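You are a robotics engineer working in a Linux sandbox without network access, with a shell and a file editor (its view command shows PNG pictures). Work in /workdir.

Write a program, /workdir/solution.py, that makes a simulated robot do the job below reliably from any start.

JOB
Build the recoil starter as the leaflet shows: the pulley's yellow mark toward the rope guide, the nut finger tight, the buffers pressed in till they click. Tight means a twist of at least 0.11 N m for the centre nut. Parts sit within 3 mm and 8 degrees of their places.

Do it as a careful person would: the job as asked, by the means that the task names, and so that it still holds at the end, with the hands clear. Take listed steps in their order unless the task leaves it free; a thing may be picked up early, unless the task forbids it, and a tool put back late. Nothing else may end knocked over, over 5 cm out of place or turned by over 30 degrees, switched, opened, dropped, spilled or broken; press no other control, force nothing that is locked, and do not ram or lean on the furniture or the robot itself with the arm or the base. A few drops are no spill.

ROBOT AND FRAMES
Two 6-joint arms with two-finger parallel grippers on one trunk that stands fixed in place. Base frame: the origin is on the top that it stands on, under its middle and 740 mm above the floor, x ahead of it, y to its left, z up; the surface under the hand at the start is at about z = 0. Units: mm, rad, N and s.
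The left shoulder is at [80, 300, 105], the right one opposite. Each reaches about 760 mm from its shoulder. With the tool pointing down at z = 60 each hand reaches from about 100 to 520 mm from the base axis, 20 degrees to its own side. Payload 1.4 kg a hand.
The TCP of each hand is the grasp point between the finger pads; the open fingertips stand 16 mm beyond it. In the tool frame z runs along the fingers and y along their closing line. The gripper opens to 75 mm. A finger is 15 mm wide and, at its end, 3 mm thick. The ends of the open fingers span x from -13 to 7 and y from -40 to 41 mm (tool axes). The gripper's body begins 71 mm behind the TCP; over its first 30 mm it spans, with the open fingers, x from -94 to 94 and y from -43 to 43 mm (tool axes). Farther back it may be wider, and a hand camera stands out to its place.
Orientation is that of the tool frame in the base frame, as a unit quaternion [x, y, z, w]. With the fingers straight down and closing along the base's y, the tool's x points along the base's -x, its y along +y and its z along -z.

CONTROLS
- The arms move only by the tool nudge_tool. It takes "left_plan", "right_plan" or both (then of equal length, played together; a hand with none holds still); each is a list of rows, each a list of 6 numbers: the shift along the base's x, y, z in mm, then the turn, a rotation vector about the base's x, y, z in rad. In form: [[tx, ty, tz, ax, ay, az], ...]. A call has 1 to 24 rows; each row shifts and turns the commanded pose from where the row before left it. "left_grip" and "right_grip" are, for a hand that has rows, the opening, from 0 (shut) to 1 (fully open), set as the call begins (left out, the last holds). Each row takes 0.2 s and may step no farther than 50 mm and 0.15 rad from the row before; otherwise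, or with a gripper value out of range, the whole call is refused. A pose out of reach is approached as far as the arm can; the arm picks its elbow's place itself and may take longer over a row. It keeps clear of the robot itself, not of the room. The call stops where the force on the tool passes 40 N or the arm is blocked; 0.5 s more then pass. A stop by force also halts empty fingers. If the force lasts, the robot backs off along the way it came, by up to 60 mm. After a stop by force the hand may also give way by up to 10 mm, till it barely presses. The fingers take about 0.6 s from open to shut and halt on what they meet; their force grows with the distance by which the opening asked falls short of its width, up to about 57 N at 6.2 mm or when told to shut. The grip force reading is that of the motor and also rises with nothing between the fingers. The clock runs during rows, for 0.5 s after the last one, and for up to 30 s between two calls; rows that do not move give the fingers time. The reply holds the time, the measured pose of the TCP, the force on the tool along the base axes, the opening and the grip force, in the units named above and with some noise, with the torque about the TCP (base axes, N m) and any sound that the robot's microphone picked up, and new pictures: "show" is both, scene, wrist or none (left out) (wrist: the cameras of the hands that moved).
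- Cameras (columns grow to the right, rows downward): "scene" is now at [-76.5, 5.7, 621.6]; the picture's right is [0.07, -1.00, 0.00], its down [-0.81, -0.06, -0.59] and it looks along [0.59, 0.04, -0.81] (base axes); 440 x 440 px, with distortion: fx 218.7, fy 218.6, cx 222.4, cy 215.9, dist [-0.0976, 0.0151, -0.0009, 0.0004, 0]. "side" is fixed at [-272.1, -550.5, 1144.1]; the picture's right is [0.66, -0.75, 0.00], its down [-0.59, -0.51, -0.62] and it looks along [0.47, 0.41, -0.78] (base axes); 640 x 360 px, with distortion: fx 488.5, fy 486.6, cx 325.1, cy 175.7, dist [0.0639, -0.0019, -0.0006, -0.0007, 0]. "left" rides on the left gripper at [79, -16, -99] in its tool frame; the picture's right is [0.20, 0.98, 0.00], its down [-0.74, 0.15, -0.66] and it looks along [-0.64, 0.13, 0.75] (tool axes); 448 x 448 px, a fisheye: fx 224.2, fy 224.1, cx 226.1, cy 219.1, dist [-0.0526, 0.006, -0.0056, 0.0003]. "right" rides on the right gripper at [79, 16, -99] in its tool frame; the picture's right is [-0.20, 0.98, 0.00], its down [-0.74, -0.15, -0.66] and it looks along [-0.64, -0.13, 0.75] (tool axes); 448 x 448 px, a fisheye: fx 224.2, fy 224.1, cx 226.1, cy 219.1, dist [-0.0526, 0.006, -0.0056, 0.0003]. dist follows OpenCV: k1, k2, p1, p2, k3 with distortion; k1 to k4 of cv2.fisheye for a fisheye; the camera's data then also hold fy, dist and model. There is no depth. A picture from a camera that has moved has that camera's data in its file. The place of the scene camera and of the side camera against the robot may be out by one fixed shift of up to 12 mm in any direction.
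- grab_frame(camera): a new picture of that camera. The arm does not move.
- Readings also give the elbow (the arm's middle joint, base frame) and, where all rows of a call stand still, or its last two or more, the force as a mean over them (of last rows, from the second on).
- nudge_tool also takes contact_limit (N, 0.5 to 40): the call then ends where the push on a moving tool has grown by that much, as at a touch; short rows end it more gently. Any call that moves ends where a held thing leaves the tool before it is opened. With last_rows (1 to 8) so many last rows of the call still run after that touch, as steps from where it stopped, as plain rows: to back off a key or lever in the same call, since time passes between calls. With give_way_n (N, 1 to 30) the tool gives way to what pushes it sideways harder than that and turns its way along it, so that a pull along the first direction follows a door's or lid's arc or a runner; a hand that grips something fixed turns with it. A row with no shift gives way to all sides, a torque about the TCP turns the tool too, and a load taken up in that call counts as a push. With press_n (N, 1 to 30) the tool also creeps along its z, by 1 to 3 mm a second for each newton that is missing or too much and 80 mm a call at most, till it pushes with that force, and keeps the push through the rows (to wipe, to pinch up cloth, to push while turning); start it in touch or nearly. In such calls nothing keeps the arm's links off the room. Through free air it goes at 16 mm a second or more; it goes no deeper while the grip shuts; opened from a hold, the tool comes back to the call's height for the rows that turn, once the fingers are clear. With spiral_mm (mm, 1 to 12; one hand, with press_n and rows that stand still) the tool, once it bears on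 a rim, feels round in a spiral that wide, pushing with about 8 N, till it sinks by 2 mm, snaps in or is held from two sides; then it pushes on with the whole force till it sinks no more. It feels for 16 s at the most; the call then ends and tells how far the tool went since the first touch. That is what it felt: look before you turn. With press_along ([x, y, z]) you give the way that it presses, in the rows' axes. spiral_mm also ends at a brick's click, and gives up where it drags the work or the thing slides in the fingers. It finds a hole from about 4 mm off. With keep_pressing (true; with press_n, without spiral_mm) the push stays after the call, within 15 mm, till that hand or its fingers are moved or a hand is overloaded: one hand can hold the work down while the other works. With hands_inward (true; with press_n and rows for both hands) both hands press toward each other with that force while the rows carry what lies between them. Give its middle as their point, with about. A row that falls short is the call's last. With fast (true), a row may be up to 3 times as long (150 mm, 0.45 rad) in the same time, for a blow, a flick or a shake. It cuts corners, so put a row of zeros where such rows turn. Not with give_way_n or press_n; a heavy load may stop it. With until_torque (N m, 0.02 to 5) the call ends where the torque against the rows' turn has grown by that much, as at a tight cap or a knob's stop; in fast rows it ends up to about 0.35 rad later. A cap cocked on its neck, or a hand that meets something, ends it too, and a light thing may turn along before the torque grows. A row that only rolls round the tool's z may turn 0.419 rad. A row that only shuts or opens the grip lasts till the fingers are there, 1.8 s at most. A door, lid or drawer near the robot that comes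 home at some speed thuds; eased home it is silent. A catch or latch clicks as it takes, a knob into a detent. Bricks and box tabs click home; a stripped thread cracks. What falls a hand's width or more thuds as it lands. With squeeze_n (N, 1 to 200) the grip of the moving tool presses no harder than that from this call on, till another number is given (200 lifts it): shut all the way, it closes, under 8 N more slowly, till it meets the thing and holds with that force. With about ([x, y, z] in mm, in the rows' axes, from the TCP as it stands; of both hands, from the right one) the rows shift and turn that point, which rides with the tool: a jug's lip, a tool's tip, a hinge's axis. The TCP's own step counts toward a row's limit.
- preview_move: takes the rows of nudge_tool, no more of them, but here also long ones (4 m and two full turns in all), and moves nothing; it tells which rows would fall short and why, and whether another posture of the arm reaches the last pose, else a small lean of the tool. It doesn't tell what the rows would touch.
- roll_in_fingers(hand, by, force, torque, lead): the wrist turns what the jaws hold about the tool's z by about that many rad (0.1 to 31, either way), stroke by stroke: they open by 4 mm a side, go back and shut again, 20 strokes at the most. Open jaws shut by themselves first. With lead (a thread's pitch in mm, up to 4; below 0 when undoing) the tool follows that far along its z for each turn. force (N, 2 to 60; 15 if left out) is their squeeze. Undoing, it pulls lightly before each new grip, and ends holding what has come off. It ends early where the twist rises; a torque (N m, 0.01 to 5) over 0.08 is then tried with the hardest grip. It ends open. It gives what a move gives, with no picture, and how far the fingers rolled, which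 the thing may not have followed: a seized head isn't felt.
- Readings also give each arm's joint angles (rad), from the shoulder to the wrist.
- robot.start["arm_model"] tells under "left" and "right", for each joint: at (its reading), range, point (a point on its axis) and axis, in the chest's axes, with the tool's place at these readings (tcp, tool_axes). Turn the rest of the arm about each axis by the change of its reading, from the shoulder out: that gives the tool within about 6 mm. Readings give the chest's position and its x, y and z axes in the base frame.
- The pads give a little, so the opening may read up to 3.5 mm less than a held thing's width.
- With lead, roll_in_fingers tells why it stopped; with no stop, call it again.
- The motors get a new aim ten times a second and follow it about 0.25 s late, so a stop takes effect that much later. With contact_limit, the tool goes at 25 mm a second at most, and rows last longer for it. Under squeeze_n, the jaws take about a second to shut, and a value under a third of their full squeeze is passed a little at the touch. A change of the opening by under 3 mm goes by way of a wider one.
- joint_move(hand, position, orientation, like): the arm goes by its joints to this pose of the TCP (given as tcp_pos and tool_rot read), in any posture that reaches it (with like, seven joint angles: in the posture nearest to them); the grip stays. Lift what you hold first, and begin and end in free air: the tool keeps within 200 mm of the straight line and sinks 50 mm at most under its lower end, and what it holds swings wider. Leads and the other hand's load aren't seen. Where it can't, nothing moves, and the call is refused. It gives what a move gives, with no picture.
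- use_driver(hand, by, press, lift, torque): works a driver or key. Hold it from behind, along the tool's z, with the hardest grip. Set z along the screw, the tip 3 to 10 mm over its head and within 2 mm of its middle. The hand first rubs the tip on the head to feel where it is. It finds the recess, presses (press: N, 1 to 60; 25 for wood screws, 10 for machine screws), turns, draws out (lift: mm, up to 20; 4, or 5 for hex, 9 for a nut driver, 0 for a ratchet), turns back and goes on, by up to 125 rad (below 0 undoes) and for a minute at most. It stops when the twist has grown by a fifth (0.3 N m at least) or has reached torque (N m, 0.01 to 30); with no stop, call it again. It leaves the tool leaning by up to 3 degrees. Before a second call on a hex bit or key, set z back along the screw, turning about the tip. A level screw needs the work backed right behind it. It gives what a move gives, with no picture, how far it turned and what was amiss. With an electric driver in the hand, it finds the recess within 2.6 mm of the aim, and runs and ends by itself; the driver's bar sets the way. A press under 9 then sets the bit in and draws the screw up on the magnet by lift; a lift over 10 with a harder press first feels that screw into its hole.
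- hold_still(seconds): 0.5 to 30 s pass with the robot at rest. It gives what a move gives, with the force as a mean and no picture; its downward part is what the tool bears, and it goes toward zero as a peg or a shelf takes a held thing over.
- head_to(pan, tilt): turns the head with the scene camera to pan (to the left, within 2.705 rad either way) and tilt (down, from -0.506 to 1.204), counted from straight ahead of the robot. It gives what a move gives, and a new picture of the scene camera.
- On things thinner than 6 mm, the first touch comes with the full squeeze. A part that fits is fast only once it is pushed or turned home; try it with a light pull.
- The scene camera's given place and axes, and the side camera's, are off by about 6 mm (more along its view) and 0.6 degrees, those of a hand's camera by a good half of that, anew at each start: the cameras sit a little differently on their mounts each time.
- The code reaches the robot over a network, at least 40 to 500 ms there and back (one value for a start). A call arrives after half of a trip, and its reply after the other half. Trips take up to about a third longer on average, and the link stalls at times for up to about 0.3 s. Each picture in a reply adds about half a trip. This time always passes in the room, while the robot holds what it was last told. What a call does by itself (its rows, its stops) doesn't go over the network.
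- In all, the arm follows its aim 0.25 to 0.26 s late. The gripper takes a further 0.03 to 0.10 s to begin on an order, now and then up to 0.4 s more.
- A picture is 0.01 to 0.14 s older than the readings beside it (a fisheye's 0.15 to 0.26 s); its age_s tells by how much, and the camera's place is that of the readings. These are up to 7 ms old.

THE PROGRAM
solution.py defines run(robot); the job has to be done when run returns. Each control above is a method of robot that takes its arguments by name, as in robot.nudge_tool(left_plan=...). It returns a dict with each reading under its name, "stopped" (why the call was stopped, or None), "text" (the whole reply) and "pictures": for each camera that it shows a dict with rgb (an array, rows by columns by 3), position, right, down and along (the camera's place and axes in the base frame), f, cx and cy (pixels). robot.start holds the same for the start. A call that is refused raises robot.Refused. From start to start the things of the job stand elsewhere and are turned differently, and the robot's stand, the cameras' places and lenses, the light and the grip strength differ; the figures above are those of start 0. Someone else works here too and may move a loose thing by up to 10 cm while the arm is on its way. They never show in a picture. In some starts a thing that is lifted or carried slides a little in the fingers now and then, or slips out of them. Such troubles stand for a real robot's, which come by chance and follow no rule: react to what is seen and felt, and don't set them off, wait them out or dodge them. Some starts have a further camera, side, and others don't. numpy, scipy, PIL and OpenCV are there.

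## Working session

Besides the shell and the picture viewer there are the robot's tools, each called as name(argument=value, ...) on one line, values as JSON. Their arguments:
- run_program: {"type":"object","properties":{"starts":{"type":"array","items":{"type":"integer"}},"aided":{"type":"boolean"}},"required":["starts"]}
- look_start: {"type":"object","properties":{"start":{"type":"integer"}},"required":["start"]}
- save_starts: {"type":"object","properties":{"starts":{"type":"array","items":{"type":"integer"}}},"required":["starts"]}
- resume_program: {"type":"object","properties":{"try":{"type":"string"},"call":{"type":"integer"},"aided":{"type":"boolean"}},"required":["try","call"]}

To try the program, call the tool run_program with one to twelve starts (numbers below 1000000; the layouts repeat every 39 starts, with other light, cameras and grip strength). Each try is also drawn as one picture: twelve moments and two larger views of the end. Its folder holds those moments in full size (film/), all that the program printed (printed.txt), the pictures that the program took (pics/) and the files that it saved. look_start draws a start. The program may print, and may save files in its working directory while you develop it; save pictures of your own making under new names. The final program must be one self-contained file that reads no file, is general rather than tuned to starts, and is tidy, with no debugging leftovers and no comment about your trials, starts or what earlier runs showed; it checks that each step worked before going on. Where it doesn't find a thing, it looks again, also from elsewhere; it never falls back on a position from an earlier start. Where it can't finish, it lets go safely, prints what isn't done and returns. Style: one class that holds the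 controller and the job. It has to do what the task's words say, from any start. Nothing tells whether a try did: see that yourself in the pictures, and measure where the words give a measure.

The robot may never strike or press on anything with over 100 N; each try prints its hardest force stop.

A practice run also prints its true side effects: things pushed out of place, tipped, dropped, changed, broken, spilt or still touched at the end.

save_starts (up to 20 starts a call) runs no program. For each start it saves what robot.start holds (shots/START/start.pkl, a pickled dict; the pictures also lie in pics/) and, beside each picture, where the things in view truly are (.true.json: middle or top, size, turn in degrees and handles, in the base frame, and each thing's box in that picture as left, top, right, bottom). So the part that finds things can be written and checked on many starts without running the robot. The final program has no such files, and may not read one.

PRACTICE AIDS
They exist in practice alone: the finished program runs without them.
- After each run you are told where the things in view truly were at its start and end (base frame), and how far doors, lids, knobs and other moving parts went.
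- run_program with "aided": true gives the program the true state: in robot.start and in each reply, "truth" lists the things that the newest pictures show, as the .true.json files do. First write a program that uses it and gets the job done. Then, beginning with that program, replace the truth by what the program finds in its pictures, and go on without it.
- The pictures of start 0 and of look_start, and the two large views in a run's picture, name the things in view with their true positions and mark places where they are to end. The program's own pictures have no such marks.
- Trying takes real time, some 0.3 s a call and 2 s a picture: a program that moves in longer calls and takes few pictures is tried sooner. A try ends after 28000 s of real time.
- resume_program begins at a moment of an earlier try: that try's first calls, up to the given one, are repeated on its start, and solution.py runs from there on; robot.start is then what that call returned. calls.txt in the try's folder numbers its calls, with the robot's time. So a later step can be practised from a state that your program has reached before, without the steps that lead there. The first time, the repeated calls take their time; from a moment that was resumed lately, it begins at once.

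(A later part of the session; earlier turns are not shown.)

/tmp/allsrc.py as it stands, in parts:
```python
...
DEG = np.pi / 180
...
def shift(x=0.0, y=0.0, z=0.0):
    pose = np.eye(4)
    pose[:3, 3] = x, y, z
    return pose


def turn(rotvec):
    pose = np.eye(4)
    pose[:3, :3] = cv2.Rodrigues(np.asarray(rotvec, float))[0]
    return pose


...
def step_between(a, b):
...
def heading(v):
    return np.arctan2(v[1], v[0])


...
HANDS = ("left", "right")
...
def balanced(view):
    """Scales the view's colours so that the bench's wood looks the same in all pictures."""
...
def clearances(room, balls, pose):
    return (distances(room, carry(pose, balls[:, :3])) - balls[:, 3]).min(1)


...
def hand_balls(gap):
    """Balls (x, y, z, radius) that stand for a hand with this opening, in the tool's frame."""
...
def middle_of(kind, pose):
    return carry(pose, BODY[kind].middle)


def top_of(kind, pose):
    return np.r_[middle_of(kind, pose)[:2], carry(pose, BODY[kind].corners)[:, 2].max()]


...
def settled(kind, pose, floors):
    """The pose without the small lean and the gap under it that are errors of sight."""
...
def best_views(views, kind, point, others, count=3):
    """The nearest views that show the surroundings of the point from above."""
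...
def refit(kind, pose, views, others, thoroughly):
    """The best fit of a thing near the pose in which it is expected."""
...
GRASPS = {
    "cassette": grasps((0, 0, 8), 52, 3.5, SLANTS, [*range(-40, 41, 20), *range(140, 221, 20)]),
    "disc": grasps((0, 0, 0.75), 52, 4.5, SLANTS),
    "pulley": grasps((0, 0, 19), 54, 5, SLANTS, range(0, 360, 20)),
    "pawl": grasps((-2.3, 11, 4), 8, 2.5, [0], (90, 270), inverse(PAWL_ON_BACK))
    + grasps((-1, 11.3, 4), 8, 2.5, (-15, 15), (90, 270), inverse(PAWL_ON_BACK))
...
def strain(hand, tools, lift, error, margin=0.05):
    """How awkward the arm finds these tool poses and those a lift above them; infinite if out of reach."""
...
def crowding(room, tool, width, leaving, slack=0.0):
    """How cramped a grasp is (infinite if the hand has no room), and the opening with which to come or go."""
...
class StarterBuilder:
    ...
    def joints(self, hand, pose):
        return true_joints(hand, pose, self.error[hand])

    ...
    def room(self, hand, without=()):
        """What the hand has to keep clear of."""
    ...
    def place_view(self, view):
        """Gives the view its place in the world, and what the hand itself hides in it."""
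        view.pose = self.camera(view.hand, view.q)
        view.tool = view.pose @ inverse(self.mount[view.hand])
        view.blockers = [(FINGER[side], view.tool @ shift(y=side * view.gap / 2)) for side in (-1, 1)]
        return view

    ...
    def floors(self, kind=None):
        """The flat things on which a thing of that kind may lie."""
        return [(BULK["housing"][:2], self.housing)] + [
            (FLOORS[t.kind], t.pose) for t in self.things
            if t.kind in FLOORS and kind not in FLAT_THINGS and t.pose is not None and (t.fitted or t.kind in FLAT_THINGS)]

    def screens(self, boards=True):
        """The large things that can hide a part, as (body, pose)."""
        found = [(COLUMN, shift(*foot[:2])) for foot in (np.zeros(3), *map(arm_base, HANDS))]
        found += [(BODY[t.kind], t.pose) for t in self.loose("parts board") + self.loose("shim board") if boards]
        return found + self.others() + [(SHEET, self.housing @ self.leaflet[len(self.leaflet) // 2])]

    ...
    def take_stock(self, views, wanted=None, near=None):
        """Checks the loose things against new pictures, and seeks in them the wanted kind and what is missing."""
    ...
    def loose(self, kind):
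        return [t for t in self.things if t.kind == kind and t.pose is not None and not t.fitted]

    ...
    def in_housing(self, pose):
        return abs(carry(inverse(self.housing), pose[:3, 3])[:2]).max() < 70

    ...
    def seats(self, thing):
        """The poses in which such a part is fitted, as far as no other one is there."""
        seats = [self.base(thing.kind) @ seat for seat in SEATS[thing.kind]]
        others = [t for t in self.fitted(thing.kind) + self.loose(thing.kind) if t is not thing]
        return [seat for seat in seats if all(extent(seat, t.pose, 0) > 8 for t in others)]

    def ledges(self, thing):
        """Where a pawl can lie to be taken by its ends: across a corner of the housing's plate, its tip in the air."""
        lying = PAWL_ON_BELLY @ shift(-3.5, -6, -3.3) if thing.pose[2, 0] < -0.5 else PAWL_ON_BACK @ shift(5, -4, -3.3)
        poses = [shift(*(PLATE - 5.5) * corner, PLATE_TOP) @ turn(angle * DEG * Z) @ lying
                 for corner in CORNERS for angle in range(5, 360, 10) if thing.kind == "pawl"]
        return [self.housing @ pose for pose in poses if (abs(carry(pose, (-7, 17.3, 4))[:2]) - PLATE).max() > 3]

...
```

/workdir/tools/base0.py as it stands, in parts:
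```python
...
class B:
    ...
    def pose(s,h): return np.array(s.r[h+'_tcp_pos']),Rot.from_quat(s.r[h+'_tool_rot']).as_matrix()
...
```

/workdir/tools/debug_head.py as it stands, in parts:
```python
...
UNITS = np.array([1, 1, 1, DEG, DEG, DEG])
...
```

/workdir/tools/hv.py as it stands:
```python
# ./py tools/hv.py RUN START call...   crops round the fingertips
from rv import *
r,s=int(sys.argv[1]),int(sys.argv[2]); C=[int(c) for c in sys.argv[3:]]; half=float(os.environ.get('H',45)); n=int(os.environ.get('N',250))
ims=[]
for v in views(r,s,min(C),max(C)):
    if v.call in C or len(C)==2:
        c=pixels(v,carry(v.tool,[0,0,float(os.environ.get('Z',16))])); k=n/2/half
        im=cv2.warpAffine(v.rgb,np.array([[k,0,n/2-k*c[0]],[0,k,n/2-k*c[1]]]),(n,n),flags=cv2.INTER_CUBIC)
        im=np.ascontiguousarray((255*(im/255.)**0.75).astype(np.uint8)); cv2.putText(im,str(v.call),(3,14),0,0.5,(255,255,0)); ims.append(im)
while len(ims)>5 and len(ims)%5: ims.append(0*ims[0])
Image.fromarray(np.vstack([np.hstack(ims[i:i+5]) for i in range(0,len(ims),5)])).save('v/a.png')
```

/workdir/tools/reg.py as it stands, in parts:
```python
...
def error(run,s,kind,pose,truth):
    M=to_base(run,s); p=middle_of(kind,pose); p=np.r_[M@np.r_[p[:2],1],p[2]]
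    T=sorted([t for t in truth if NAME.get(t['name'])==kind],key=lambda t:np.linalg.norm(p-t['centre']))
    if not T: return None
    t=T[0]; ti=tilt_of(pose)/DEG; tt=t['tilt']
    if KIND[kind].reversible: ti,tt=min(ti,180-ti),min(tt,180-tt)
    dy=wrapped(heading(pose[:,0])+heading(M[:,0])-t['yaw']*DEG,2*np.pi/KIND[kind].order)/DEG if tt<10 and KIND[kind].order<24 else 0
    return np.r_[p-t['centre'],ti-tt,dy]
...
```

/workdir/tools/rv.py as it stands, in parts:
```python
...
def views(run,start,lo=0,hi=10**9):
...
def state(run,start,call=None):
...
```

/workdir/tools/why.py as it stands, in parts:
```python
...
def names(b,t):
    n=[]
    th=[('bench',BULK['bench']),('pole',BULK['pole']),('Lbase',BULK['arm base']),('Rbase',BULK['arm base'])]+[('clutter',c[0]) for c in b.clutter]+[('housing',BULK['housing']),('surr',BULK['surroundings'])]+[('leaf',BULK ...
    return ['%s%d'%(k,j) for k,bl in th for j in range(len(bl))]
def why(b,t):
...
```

```bash
cd /workdir; ./sm 42; cat /tmp/m1; grep '\*\*' /tmp/m0; wc -l /tmp/m0
```

```text
10: cas@146:s dis@201:s pul@259:s paw@324:lsls<466 missed pawl>ls bus@628:s ret@680:s pul@712:s nut@753:sW gui@882:s............<995 guide does not go into its p>s baf@1064:ss buf@1154:sssb<1315 buffer gone>s............<1479 buffer does not go into its >bs<1541 hand's way>s............<1682 buffer does not go into its >b<1713 buffer gone>s......s END c1863 p193 left=2  cpu 373.82
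40: cas@154:s dis@221:s pul@292:s. paw@363:Xlls..ls bus@667:s............<814 bush does not go into its pl>s ret@887:s nut@934:s..W<1161 no nut is to be found>b<1259 missed nut>s<1381 missed nut><1488 no nut is to be found>X pul@1614:s nut@1665:X<1769 no nut is to be found> END c1773 p266 left=9  cpu 621.36
46: cas@152:s dis@211:s pul@275:s paw@334:lsls bus@528:Xs ret@607:s. nut@669:s..W gui@818:s baf@872:s buf@918:s..ss pul@1045:s buf@1071:ss.. END c1172 p140 left=2  cpu 253.47
52: cas@150:s dis@209:s pul@258:s paw@314:lss pul@409:s paw@434:sls bus@590:s ret@641:s nut@699:sW gui@827:s......... baf@953:s buf@1003:ssbs.ss END c1246 p156 left=2  cpu 283.69
55: cas@145:s dis@199:s pul@264:s paw@322:lssXXXXXXXXXXXXXXXXXXXXXXXXXXXXXXXXXXX END c760 p103 left=12  cpu 195.43
60: cas@150:s dis@202:s pul@253:s paw@305:lssls.s bus@554:s ret@604:s nut@656:bsW gui@851:s.... baf@931:s buf@980:ss pul@1061:s buf@1096:ss..s END c1240 p150 left=2  cpu 280.03
63: cas@147:s dis@211:s pul@266:s paw@320:lssXlss pul@577:s bus@629:s ret@688:s nut@736:sW gui@902:s.. baf@966:s buf@1016:ss.....sss END c1274 p147 left=2  cpu 307.18
66: cas@145:s dis@198:s pul@246:s paw@307:ls...sls<493 missed pawl>bl pul@574:s paw@598:ss pul@659:s baf@842:b bus@882:s ret@934:s nut@1003:sW gui@1160:s<1169 hand's way>s<1193 hand's way>bs baf@1289:s buf@1337:sbs.ss<1545 hand's way>s.. END c1622 p207 left=2  cpu 424.71
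69: cas@155:s dis@209:s pul@262:s<271 pulley has slipped>s paw@351:ls<401 pawl has slipped>XXXXXXXXXXXXXXXXXXXXXXX bus@651:b paw@676:XXXXXXXXls.sXXXX END c923 p120 left=12  cpu 539.29
70: cas@153:bs dis@232:s pul@281:s paw@334:lsls...s pul@550:s bus@607:bbs ret@732:s.... nut@813:XX!XX!XX!XX!XX! END c861 p113 left=9  cpu 211.88
73: cas@151:s dis@207:s pul@267:s paw@322:Xlss pul@449:s paw@483:ls..s bus@622:s ret@674:s nut@724:sW gui@861:s baf@909:s buf@958:XXXss.........sss END c1317 p158 left=2  cpu 359.02
156: cas@153:s dis@209:s pul@256:s paw@312:lssls..s pul@533:s bus@586:s ret@636:s nut@682:sW gui@847:s baf@898:s buf@948:ssss<1074 buffer gone>s...s END c1200 p149 left=2  cpu 322.04
34 165s **buffer[129, -298]:!!!:there is no way to take the buffer** 367
24 85s pawl[148, -300]:PPrr **buffer[554, -261]:Q!!!:there is no way to take the buffer** 173
11 29s bush[497, -37]:Pl 74
27 191s guide[162, 277]:ll buffer[199, -18]:rl 81
35 116s pawl[400, 31]:rlr guide[159, 278]:ll 90
37 72s guide[407, 39]:ll buffer[399, 19]:rr 84
3 1123s pawl[136, 254]:Plll bush[254, 1]:ll buffer[180, 208]:ll 438
7 570s bush[135, -317]:Pr 448
124 349s **pawl[142, -289]:!!!:there is no way to take the pawl** 305
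115 /tmp/m0
```

```bash
cd /workdir && W=165 ./lg 42 40 925 | grep -v 'lower\|CK\|] housing\|cand' | awk '/stroke/{n++; if(n>2&&n<14)next}1' | head -75 | cut -c1-150
```

```text
[c927] pulley 0.57 [ 0.17 0.03 35. 0. 0. -0.13] sd 0.65 [([340,-160,48],-90,0)]
[c931] pulley 0.36 [ 0.08 -0.48 35. 0. 0. 0.37] sd 3.93 [([340,-160,48],-90,0)]
[c931] located nut 0.64 [ 461.49 -191.31 6.77] tilt 1.43 [([459,-184,6],-116,0)]
[c931] misfit nut [118.05 -25.26 -84.22 -1.37 0.41 3.12]
[c934] plan nut 3.30 [('r',0,'b',2,[0,0,-96],25.9),('r',2,'s',2,[0,0,101],25.9)]
[c938] pulley 0.43 [ 0.07 -0.05 35. 0. 0. 1.4 ] sd 3.25 [([340,-160,48],-90,0)]
[c938] hover 0.52 70 [ 0.67 0.07 -0.01 -0.01 -0.01 -0.05]
[c943] gripped 13.40 35.90 [ 0.9 -1.11 0.73 0.51 0.16 0.15]
[c950] pulley 0.59 [ 0.14 -0.36 35. 0. 0. 0.28] sd 0.74 [([340,-160,48],-90,0)]
[c950] in hand 0.00 0 [0. 0. 0. 0. 0. 0.] gap 13.40
[c959] insert nut 0.00 0.00 3.77
[c965] insert nut 1.30 0.00 3.45
[c968] pulley 0.59 [ 0.09 -0.38 35. 0. 0. 0.18] sd 0.71 [([340,-160,48],-90,0)]
[c968] in hand 0.00 0 [0. 0. 0. 0. 0. 0.] gap 13.40
[c978] insert nut -0.65 1.13 -1.61
[c985] pulley 0.62 [-0.25 -0.5 35. 0. 0. 0.64] sd 0.50 [([340,-160,48],-90,0)]
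[c989] pulley 0.66 [-0.25 -0.01 35. 0. 0. 0.4 ] sd 0.45 [([340,-160,48],-90,0)]
[c989] located nut 0.70 [ 343.88 -166.82 89.97] tilt 0.43 [([340,-160,91],104,0)]
[c989] misfit nut [ 0.47 -0.67 -1.03 -0.41 0.11 -1.67]
[c989] wrench [(-3.3,'right',235),(-3.08,'right',199)]
[c993] pulley 0.60 [-0.09 -0.28 35. 0. 0. 0.59] sd 0.84 [([340,-160,48],-90,0)]
[c993] hover 0.70 70 [-0.32 1.01 -0.01 -0.03 -0.01 0.38]
[c997] gripped 13.50 35.20 [ 0.08 -0.19 -0.36 0.04 0.32 0.09]
[c999] stroke None -223.33 4.55 gap 13.50 -0.04 [-1,-0.9,0.2] [ 0.07 1.43 1.23 0.24 0.47 -0.04]
[c1003] stroke None -180.00 4.05 gap 12.90 -0.01 [1.3,0.3,0.6] [-0.34 2.4 1.95 0.41 0.14 -0.37]
[c1051] stroke None -4.00 -0.97 gap 13.30 0.13 [1.1,-0.5,1.5] [-0.88 1.7 1.32 0.6 0.79 -1.64]
[c1055] stroke None -4.00 -1.02 gap 13.30 0.18 [0.1,0.6,0.7] [-0.91 1.88 1.28 0.6 0.65 -1.86]
[c1062] pulley 0.65 [-0.32 -0.01 35. 0. 0. 0.51] sd 0.47 [([340,-160,48],-90,0)]
[c1067] pulley 0.64 [-0.29 -0.43 35. 0. 0. 0.65] sd 0.50 [([340,-160,48],-90,0)]
[c1097] pulley 0.61 [-0.24 -0.26 35. 0. 0. 0.32] sd 0.33 [([340,-160,48],-90,0)]
[c1109] hint nut [ 479.31 -396.25 7.76] 34
[c1121] pulley 0.71 [-0.28 0.07 35. 0. 0. 0.72] sd 0.35 [([340,-160,48],-90,0)]
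[c1125] pulley 0.56 [ 0.31 -0.25 35. 0. 0. 0.54] sd 0.68 [([340,-160,48],-90,0)]
[c1137] pulley 0.70 [-0.3 0.1 35. 0. 0. 0.84] sd 0.32 [([340,-160,48],-90,0)]
[c1141] pulley 0.59 [ 0.14 -0.4 35. 0. 0. 0.79] sd 0.47 [([340,-160,48],-90,0)]
[c1161] TROUBLE no nut is to be found
[c1167] pulley 0.43 [-0.28 -0.57 35. 0. 0. 1.11] sd 0.91 [([340,-160,48],-90,0)]
[c1172] pulley 0.64 [-0.31 -0.2 35. 0. 0. 0.38] sd 0.33 [([340,-160,48],-90,0)]
[c1176] pulley 0.74 [-0.39 -0.18 35. 0. 0. 0.42] sd 0.47 [([340,-160,48],-90,0)]
[c1184] hint nut [ 309.69 -150.35 53.08] 29
[c1188] pulley 0.59 [-0.18 -0.48 35. 0. 0. 0.3 ] sd 0.55 [([340,-160,48],-90,0)]
[c1193] pulley 0.61 [-0.41 -0.12 35. 0. 0. -0.37] sd 0.59 [([340,-160,48],-90,0)]
[c1198] no travel right [ 106.2 -397.38 74.42] the arm would meet the robot
[c1219] pulley 0.74 [-0. 0.09 35. 0. 0. 0.76] sd 0.38 [([340,-160,48],-90,0)]
[c1224] pulley 0.55 [-0.21 -0.32 35. 0. 0. 1.04] sd 0.55 [([340,-160,48],-90,0)]
[c1240] pulley 0.69 [-0.44 -0.01 35. 0. 0. 0.77] sd 0.33 [([340,-160,48],-90,0)]
[c1245] pulley 0.59 [-0.17 -0.29 35. 0. 0. 1.28] sd 0.55 [([340,-160,48],-90,0)]
[c1245] located nut 0.30 [ 360.11 -196.62 47.63] tilt 90.78 [([340,-160,85],78,0)]
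[c1245] misfit nut [ 11.66 -33.66 -37.29 -49.18 76.31 -0.34]
[c1248] plan nut 11.30 [('r',0,'b',14,[0,0,-69],24),('r',27,'b',14,[0,0,-35],24),('r',27,'b',8,[18,32,58],28),('r',1,'s',8,[-10,53,-78],28)]
[c1253] pulley 0.69 [-0.18 0.12 35. 0. 0. 0.7 ] sd 0.34 [([340,-160,48],-90,0)]
[c1253] hover 0.49 20 [-0.6 2.23 -0.04 -0. -0. -0.07]
[c1257] gripped 0.00 5.30 [ 0.56 0.13 -0.19 0.57 -0.03 0.66]
[c1259] TROUBLE the fingers have missed the nut
[c1265] pulley 0.62 [-0.51 0.13 35. 0. 0. 3.07] sd 1.83 [([340,-160,48],-107,0)]
[c1269] pulley 0.50 [-0. -0.13 35. 0. 0. 2.51] sd 3.02 [([340,-160,48],-107,0)]
[c1299] pulley 0.55 [-0.39 -0.06 35. 0. 0. 5.99] sd 1.98 [([340,-160,48],-107,0)]
[c1303] pulley 0.71 [-0.5 0. 35. 0. 0. 4.28] sd 2.07 [([340,-160,48],-107,0)]
[c1316] pulley 0.58 [ 0.07 -0.24 35. 0. 0. 5.93] sd 2.25 [([340,-160,48],-107,0)]
[c1320] pulley 0.60 [-0.46 0.23 35. 0. 0. 5.75] sd 1.73 [([340,-160,48],-107,0)]
[c1324] pulley 0.54 [-0.53 -0.06 35. 0. 0. 9.44] sd 1.86 [([340,-160,48],-107,0)]
[c1329] pulley 0.46 [-0.23 -0.37 35. 0. 0. 11.02] sd 2.20 [([340,-160,48],-107,0)]
[c1350] hint nut [ 317.87 -141.27 53.2 ] 55
[c1355] pulley 0.58 [-0.44 -0.23 35. 0. 0. 11.5 ] sd 2.00 [([340,-160,48],-107,0)]
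[c1359] pulley 0.58 [-0.49 0.21 35. 0. 0. 11.89] sd 2.07 [([340,-160,48],-107,0)]
[c1363] pulley 0.66 [-0.64 0.18 35. 0. 0. 11.67] sd 1.95 [([340,-160,48],-107,0)]
[c1368] pulley 0.56 [-0.26 -0.15 35. 0. 0. 11.37] sd 2.14 [([340,-160,48],-107,0)]
[c1368] located nut 0.37 [ 365.81 -194.94 53.22] tilt 90.04 [([340,-160,85],78,0)]
[c1368] misfit nut [ 17.63 -25.13 -31.78 50.19 74.8 -5.25]
[c1371] plan nut 10.50 [('r',0,'b',9,[-29,22,-34],28),('r',2,'s',9,[35,-44,-46],28)]
[c1375] pulley 0.62 [-0.11 -0.06 35. 0. 0. 10.94] sd 1.66 [([340,-160,48],-107,0)]
[c1375] hover 0.27 92 [-0.19 4.96 -0. -0. -0. -0.75]
[c1379] gripped 0.10 29.90 [ 0.68 -0.46 -1.76 4.05 5.66 3.22]
[c1381] TROUBLE the fingers have missed the nut
[c1387] pulley 0.68 [-0.82 -0.04 35. 0. 0. 12.92] sd 1.81 [([340,-160,48],-107,0)]
```

```bash
cd /workdir && W=165 ./lg 42 40 1055 | grep -v 'lower\|CK\|] housing\|] pulley' | head -12; cat > /tmp/a.py <<'E'
from rv import *
b=state(42,40,1061); V=views(42,40,1060,1068); V=[b.place_view(balanced(v)) for v in V]
t=b.loose('nut')[0]; print(step_between(b.housing,t.pose)/UNITS, heading(t.pose[:,0])/DEG,b.clue)
sc=b.screens(); ch=best_views(V,'nut',top_of('nut',t.pose),sc); print(len(ch))
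for a in (0,-15,15,30):
    f=refit('nut',t.pose@turn(a*DEG*Z),ch,sc,True); print(a,f.score,step_between(t.pose,f.pose)/UNITS)
E
./py /tmp/a.py; H=100 N=400 Z=45 ./py tools/hv.py 42 40 1062 1067
```

```text
[c1055] stroke None -4.00 -1.02 gap 13.30 0.18 [0.1,0.6,0.7] [-0.91 1.88 1.28 0.6 0.65 -1.86]
[c1109] hint nut [ 479.31 -396.25 7.76] 34
[c1161] TROUBLE no nut is to be found
[c1184] hint nut [ 309.69 -150.35 53.08] 29
[c1198] no travel right [ 106.2 -397.38 74.42] the arm would meet the robot
[c1245] located nut 0.30 [ 360.11 -196.62 47.63] tilt 90.78 [([340,-160,85],78,0)]
[c1245] misfit nut [ 11.66 -33.66 -37.29 -49.18 76.31 -0.34]
[c1248] plan nut 11.30 [('r',0,'b',14,[0,0,-69],24),('r',27,'b',14,[0,0,-35],24),('r',27,'b',8,[18,32,58],28),('r',1,'s',8,[-10,53,-78],28)]
[c1253] hover 0.49 20 [-0.6 2.23 -0.04 -0. -0. -0.07]
[c1257] gripped 0.00 5.30 [ 0.56 0.13 -0.19 0.57 -0.03 0.66]
[c1259] TROUBLE the fingers have missed the nut
[c1350] hint nut [ 317.87 -141.27 53.2 ] 55
[ -0.32   1.01  78.8    0.     0.   -74.68] -165.17957274135858 None
2
0 0.5674976232262305 [ 0.01 -0.13 -0.7  -0.02 -0.1   2.16]
-15 0.570288531540615 [ 0.15 -0.16 -0.81 -0.18 -0.6   1.8 ]
15 0.5557014726057087 [-0.01 -0.14 -0.7   0.03 -0.    5.9 ]
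30 0.5607857875527148 [ 0.05 -0.06 -0.77  0.25 -0.14  5.73]
```

View /workdir/v/a.png

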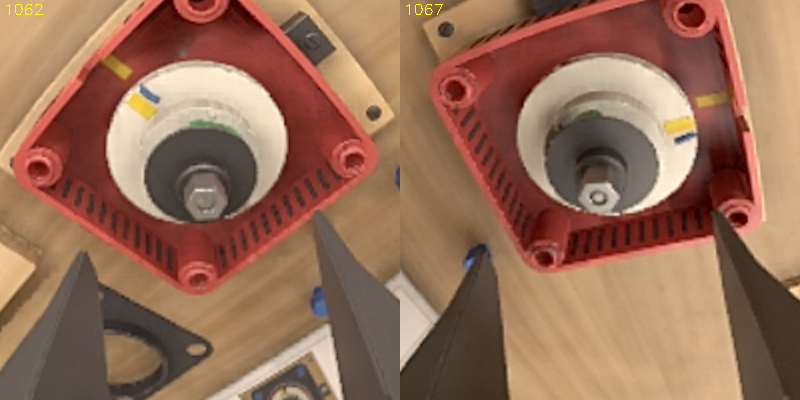

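```bash
cd /workdir && grep -a 'cand' runs/042_start40/log.txt | awk -F'[c ]' '$2>1056 && $2<1100' | cut -c1-100 | head -20; cat > /tmp/a.py <<'E'
from rv import *
b=state(42,40,1061); V=views(42,40,1060,1068); V=[b.place_view(balanced(v)) for v in V]
A=b.assign
def assign(th,fs):
    print([(f.kind,middle_of(f.kind,f.pose).round(),round(f.score,2),round(f.merit,2)) for f in fs if f.kind=='nut' or b.in_housing(f.pose)]); A(th,fs)
b.assign=assign
b.take_stock(V,'nut',middle_of('nut',b.loose('nut')[0].pose))
E
./py /tmp/a.py | grep -v cand
```

```text
[c1067 p113 t1648]    cand nut [ 481.36 -399.4     2.42] 0.56
[c1067 p113 t1648]    cand nut [ 363.59 -144.36   46.3 ] []
[c1067 p113 t1648]    cand nut [ 313.52 -151.92   46.3 ] 0.23
[c1067 p113 t1648]    cand nut [ 365.15 -194.38   46.3 ] 0.31
[c1067 p113 t1648]    cand nut [ 343.7  -132.19   46.3 ] 0.32
[c1076 p115 t1666]    cand nut [ 479.14 -393.72    2.52] 0.15
[c1076 p115 t1666]    cand nut [ 375.22 -186.47   46.3 ] []
[c1076 p115 t1666]    cand nut [ 427.76 -124.92    0.  ] 0.14
[c1076 p115 t1666]    cand nut [ 495.33 -403.53    2.48] 0.12
[c1076 p115 t1666]    cand nut [ 415.14 -424.82    2.47] 0.16
[c1088 p118 t1687]    cand nut [ 341.08 -202.17   46.3 ] 0.24
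[c1088 p118 t1687]    cand nut [ 104.66 -250.1     0.  ] []
[c1088 p118 t1687]    cand nut [ 288.7  -245.71   18.  ] 0.32
[c1088 p118 t1687]    cand nut [ 330.7  -246.08   18.  ] 0.30
[c1088 p118 t1687]    cand nut [ 109.8  -348.15    0.  ] []
[c1097 p120 t1701]    cand nut [ 290.82 -250.81   18.  ] 0.10
[c1097 p120 t1701]    cand nut [ 365.17 -192.38   46.3 ] 0.23
[c1097 p120 t1701]    cand nut [ 333.68 -134.1    46.3 ] 0.26
[c1097 p120 t1701]    cand nut [ 339.1  -200.15   46.3 ] 0.25
[c1097 p120 t1701]    cand nut [ 311.3  -177.91   46.3 ] 0.20
[]
[('nut', array([ 343., -165.,   84.]), np.float64(0.57), np.float64(11.87)), ('nut', array([ 344., -129.,   53.]), np.float64(0.32), np.float64(4.46)), ('nut', array([ 346., -199.,   46.]), np.float64(0.31), np.float64(5.13))]
```

```bash
cd /workdir && W=165 ./lg 42 55 440 | grep 'located\|push\|plan\|veto\|TROUBLE' | sed 's/(\[[-0-9,]*\],[-0-9]*,0)//' | head -22 | cut -c1-130; echo;  W=165 ./lg 42 69 380 | grep 'located\|push\|plan\|veto\|TROUBLE\|gripped' | sed 's/(\[[-0-9,]*\],[-0-9]*,0)//' | head -30 | cut -c1-130
```

```text
[c443] located pawl 0.51 [ 588.45 -370.74 6.67] tilt 89.66 [,([566,-372,4],-128,90)]
[c443] plan pawl inf []
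[c445] push pawl right [-60.05 -24.87 0. ] [ 24.78 -1.34 -54.83]
[c461] located pawl 0.52 [ 553.06 -374.4 2.82] tilt 90.32 [,([531,-377,4],174,90)]
[c461] plan pawl inf []
[c463] push pawl right [-45.96 -45.96 0. ] [ 13.92 -14.51 44.69]
[c478] located pawl 0.64 [ 517.87 -409.53 4.59] tilt 89.97 [,([499,-410,4],136,90)]
[c478] plan pawl inf []
[c480] push pawl right [-45.96 -45.96 0. ] [ 12.56 -8.26 -32.82]
[c495] located pawl 0.56 [ 480.72 -448.66 5.24] tilt 90.30 [,([462,-449,4],141,90)]
[c495] plan pawl inf []
[c513] located pawl 0.56 [ 481.6 -448.65 4.07] tilt 89.55 [,([462,-449,4],141,90)]
[c513] plan pawl inf []
[c513] plan pawl inf []
[c515] push pawl right [-13.39 -32.34 0. ] [14.92 -1.53 -5.74]
[c530] located pawl 0.47 [ 470.41 -467.95 4.72] tilt 87.19 [,([451,-468,4],149,90)]
[c530] plan pawl inf []
[c530] plan pawl inf []
[c532] push pawl right [-32.34 13.39 0. ] [15. -0.06 -0.23]
[c547] located pawl 0.55 [ 447.26 -461.42 4.82] tilt 89.56 [,([428,-462,4],166,90)]
[c547] plan pawl inf []
[c547] plan pawl inf []

[c386] located pawl 0.57 [274.25 -37.34 23.12] tilt 89.77 [([275,-39,22],-44,90),([424,-86,4],130,90)]
[c389] plan pawl 6.30 [('r',0,'b',21,[48,-16,-3],36.5),('r',1,'s',21,[8,40,-102],36.5)]
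[c398] gripped 24.00 30.60 [-1.28 -0.22 -0.4 -0.21 0.34 -0.19]
[c401] TROUBLE the pawl has slipped
[c412] located pawl 0.59 [ 275.61 -158.66 22.58] tilt 89.84 [([276,-160,22],-98,90),([424,-86,4],130,90)]
[c412] plan pawl inf []
[c412] plan pawl inf []
[c414] push pawl right [-45.96 45.96 0. ] [-17.77 -31.29 88.97]
[c438] located pawl 0.69 [ 275.59 -158.63 23.19] tilt 86.07 [([276,-160,22],-98,90),([424,-86,4],130,90)]
[c438] plan pawl inf []
[c438] plan pawl inf []
[c440] push pawl right [45.96 45.96 0. ] [-30.5 -19.17 -1.5 ]
[c464] located pawl 0.65 [ 276.39 -158.4 21.15] tilt 87.01 [([276,-160,22],-98,90),([424,-86,4],130,90)]
[c464] plan pawl inf []
[c464] plan pawl inf []
[c466] push pawl right [ 13.39 -32.34 0. ] [-17.87 31.23 -88.77]
[c482] located pawl 0.60 [ 275.66 -158.87 22.64] tilt 84.94 [([276,-160,22],-98,90),([424,-86,4],130,90)]
[c482] plan pawl inf []
[c482] plan pawl inf []
[c484] push pawl right [ -0. -35. 0.] [ -6.14 35.07 -110.04]
[c499] located pawl 0.62 [ 275.85 -159.13 22.23] tilt 89.65 [([276,-160,22],-98,90),([424,-86,4],130,90)]
[c499] plan pawl inf []
[c499] plan pawl inf []
[c501] push pawl right [-32.34 13.39 0. ] [ 0.21 48.44 -42.21]
[c518] located pawl 0.61 [ 276.27 -158.22 22.03] tilt 89.75 [([276,-160,22],-98,90),([424,-86,4],130,90)]
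[c518] plan pawl inf []
[c518] plan pawl inf []
[c520] push pawl right [ 13.39 -32.34 0. ] [ 19.65 -45.21 68.64]
[c536] located pawl 0.58 [ 276.1 -158.56 21.53] tilt 85.79 [([276,-160,22],-98,90),([424,-86,4],130,90)]
[c536] plan pawl inf []
```

```bash
cd /workdir && cat > /tmp/a.py <<'E'
from why import *
b=state(42,55,520)
t=b.loose('pawl')[0]; print(b.hands,[(b.error[h][:6]/DEG).round(1) for h in HANDS],len(b.failures))
t.pose=settled('pawl',t.pose,b.floors()); why(b,t)
L=b.ledges(t); print(len(L)); seat=b.seats(t)[0]; room=b.room(None,[t]); N=names(b,t)
for j,g in enumerate(GRASPS['pawl']):
    if g.width>20 and j>19 and (L[0]@g.pose)[2,2]<0:
        for h in HANDS:
            s=strain(h,seat@g.pose,25,b.error[h]); c=crowding(room,seat@g.pose,g.width,1)[0]; cl=clearances(room,hand_balls(28),shift(z=3)@seat@g.pose)
            ok=[p for p in L if np.isfinite(strain(h,p@g.pose,25,b.error[h])) and (p@g.pose)[2,2]<-.45]
            print(j,h,'seat %.1f %.1f'%(s,c),N[cl.argmin()],cl.min().round(1),(b.joints(h,seat@g.pose)/DEG).round(),len(ok),sum(np.isfinite(crowding(room,p@g.pose,g.width,0)[0]) for p in ok))
E
./py /tmp/a.py | cut -c1-200;  H=150 N=450 Z=45 ./py tools/hv.py 42 69 405 413
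```

```text
['right', 'left'] [array([-0.8,  0.3,  0.3,  0.1, -1.3, -1.9]), array([ 0.2,  0.3,  0.5, -5.3, -0.5, -0.1])] 4
pawl [ 481. -448.    4.] y [ 0.76 -0.63  0.15] z [ 0.64  0.77 -0.  ] low 0.0
   left
   right 3:0.1/2.9@bench0 0:0.6/2.7@bench0 34:0.1/1.1@bench0 39:0.1/0.6@bench0
76
20 left seat inf 0.7 pulley1 2.8 [ 47.  79.  13. 125.  79.  17.] 31 4
20 right seat inf 0.7 pulley1 2.8 [ 17.  68.  27. 119.  64.  38.] 34 2
21 left seat inf 0.7 pulley1 2.8 [ 46.  80.  13. 127.  79.  16.] 29 5
21 right seat inf 0.7 pulley1 2.8 [ 17.  76.  13. 128.  63.  36.] 35 4
22 left seat inf 0.8 pulley1 2.8 [ 46.  81.  13. 130.  78.  15.] 29 7
22 right seat inf 0.8 pulley1 2.8 [ 16.  78.  13. 131.  61.  34.] 35 6
29 left seat inf 0.4 pulley1 3.1 [  48.   77.   13.  141.   75. -166.] 12 3
29 right seat inf 0.4 pulley1 3.1 [  20.   65.   29.  134.   54. -147.] 24 1
30 left seat inf 0.5 pulley1 3.0 [  47.   78.   13.  144.   75. -168.] 14 5
30 right seat inf 0.5 pulley1 3.0 [  19.   74.   13.  145.   53. -150.] 25 5
31 left seat inf 0.1 pulley1 2.8 [  47.   80.   13.  146.   74. -169.] 15 5
31 right seat inf 0.1 pulley1 2.8 [  18.   76.   13.  148.   52. -154.] 27 6
```

View /workdir/v/a.png

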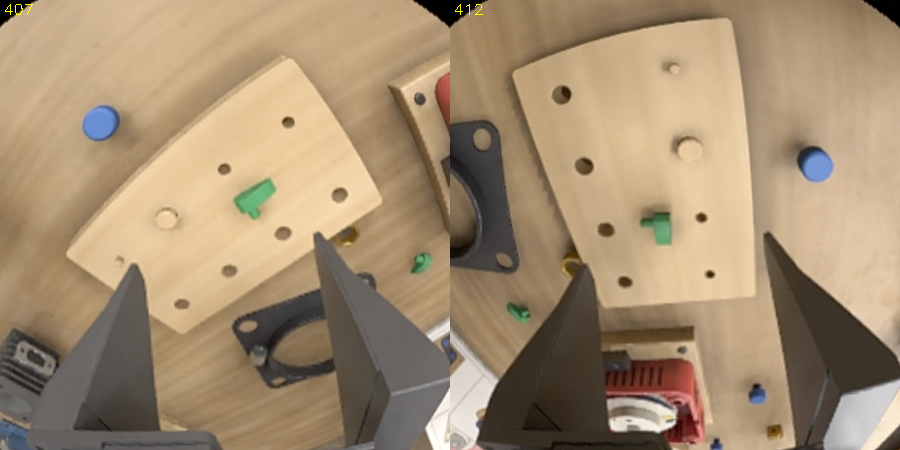

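```bash
cd /workdir && ls && ls runs | tail -15 && wc -l src/*.py && cat build
```

```text
build
data
feas
lg
mains
pics
py
runs
rw
shots
sm
solution.py
src
start0
tools
v
041_start6
041_start8
041_start9
042_start10
042_start156
042_start40
042_start46
042_start52
042_start55
042_start60
042_start63
042_start66
042_start69
042_start70
042_start73
   200 src/a_geometry.py
   132 src/b_solids.py
   102 src/c_parts.py
   267 src/d_vision.py
   130 src/e_room.py
   185 src/f_finding.py
   127 src/g_grasps.py
   505 src/m_control.py
   437 src/n_handling.py
   148 src/p_job.py
     2 src/z_main.py
  2235 total
#!/bin/bash
# [CK="run:start:call ..."] ./build main.py : dev build with the given main;  ./build : final build
cd /workdir
if [ -n "$1" ]; then cat src/[a-y]_*.py tools/debug_head.py "$@" > solution.py
python3 - $CK >> solution.py <<'E'
import sys,glob,base64,zlib
d={}
for a in sys.argv[1:]:
    r,s,c=map(int,a.split(':')); f=glob.glob('runs/%03d_start%d/ck_%d_*'%(r,s,c))[0]; d[float(f.split('_')[-1][:-4])]=base64.b64encode(zlib.compress(open(f,'rb').read()))
print('SAVED =',d)
E
else cat src/[a-z]_*.py | grep -v '^ *DEBUG(' > solution.py; fi
./py -c "compile(open('solution.py').read(),'s','exec')" && wc -l solution.py
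```

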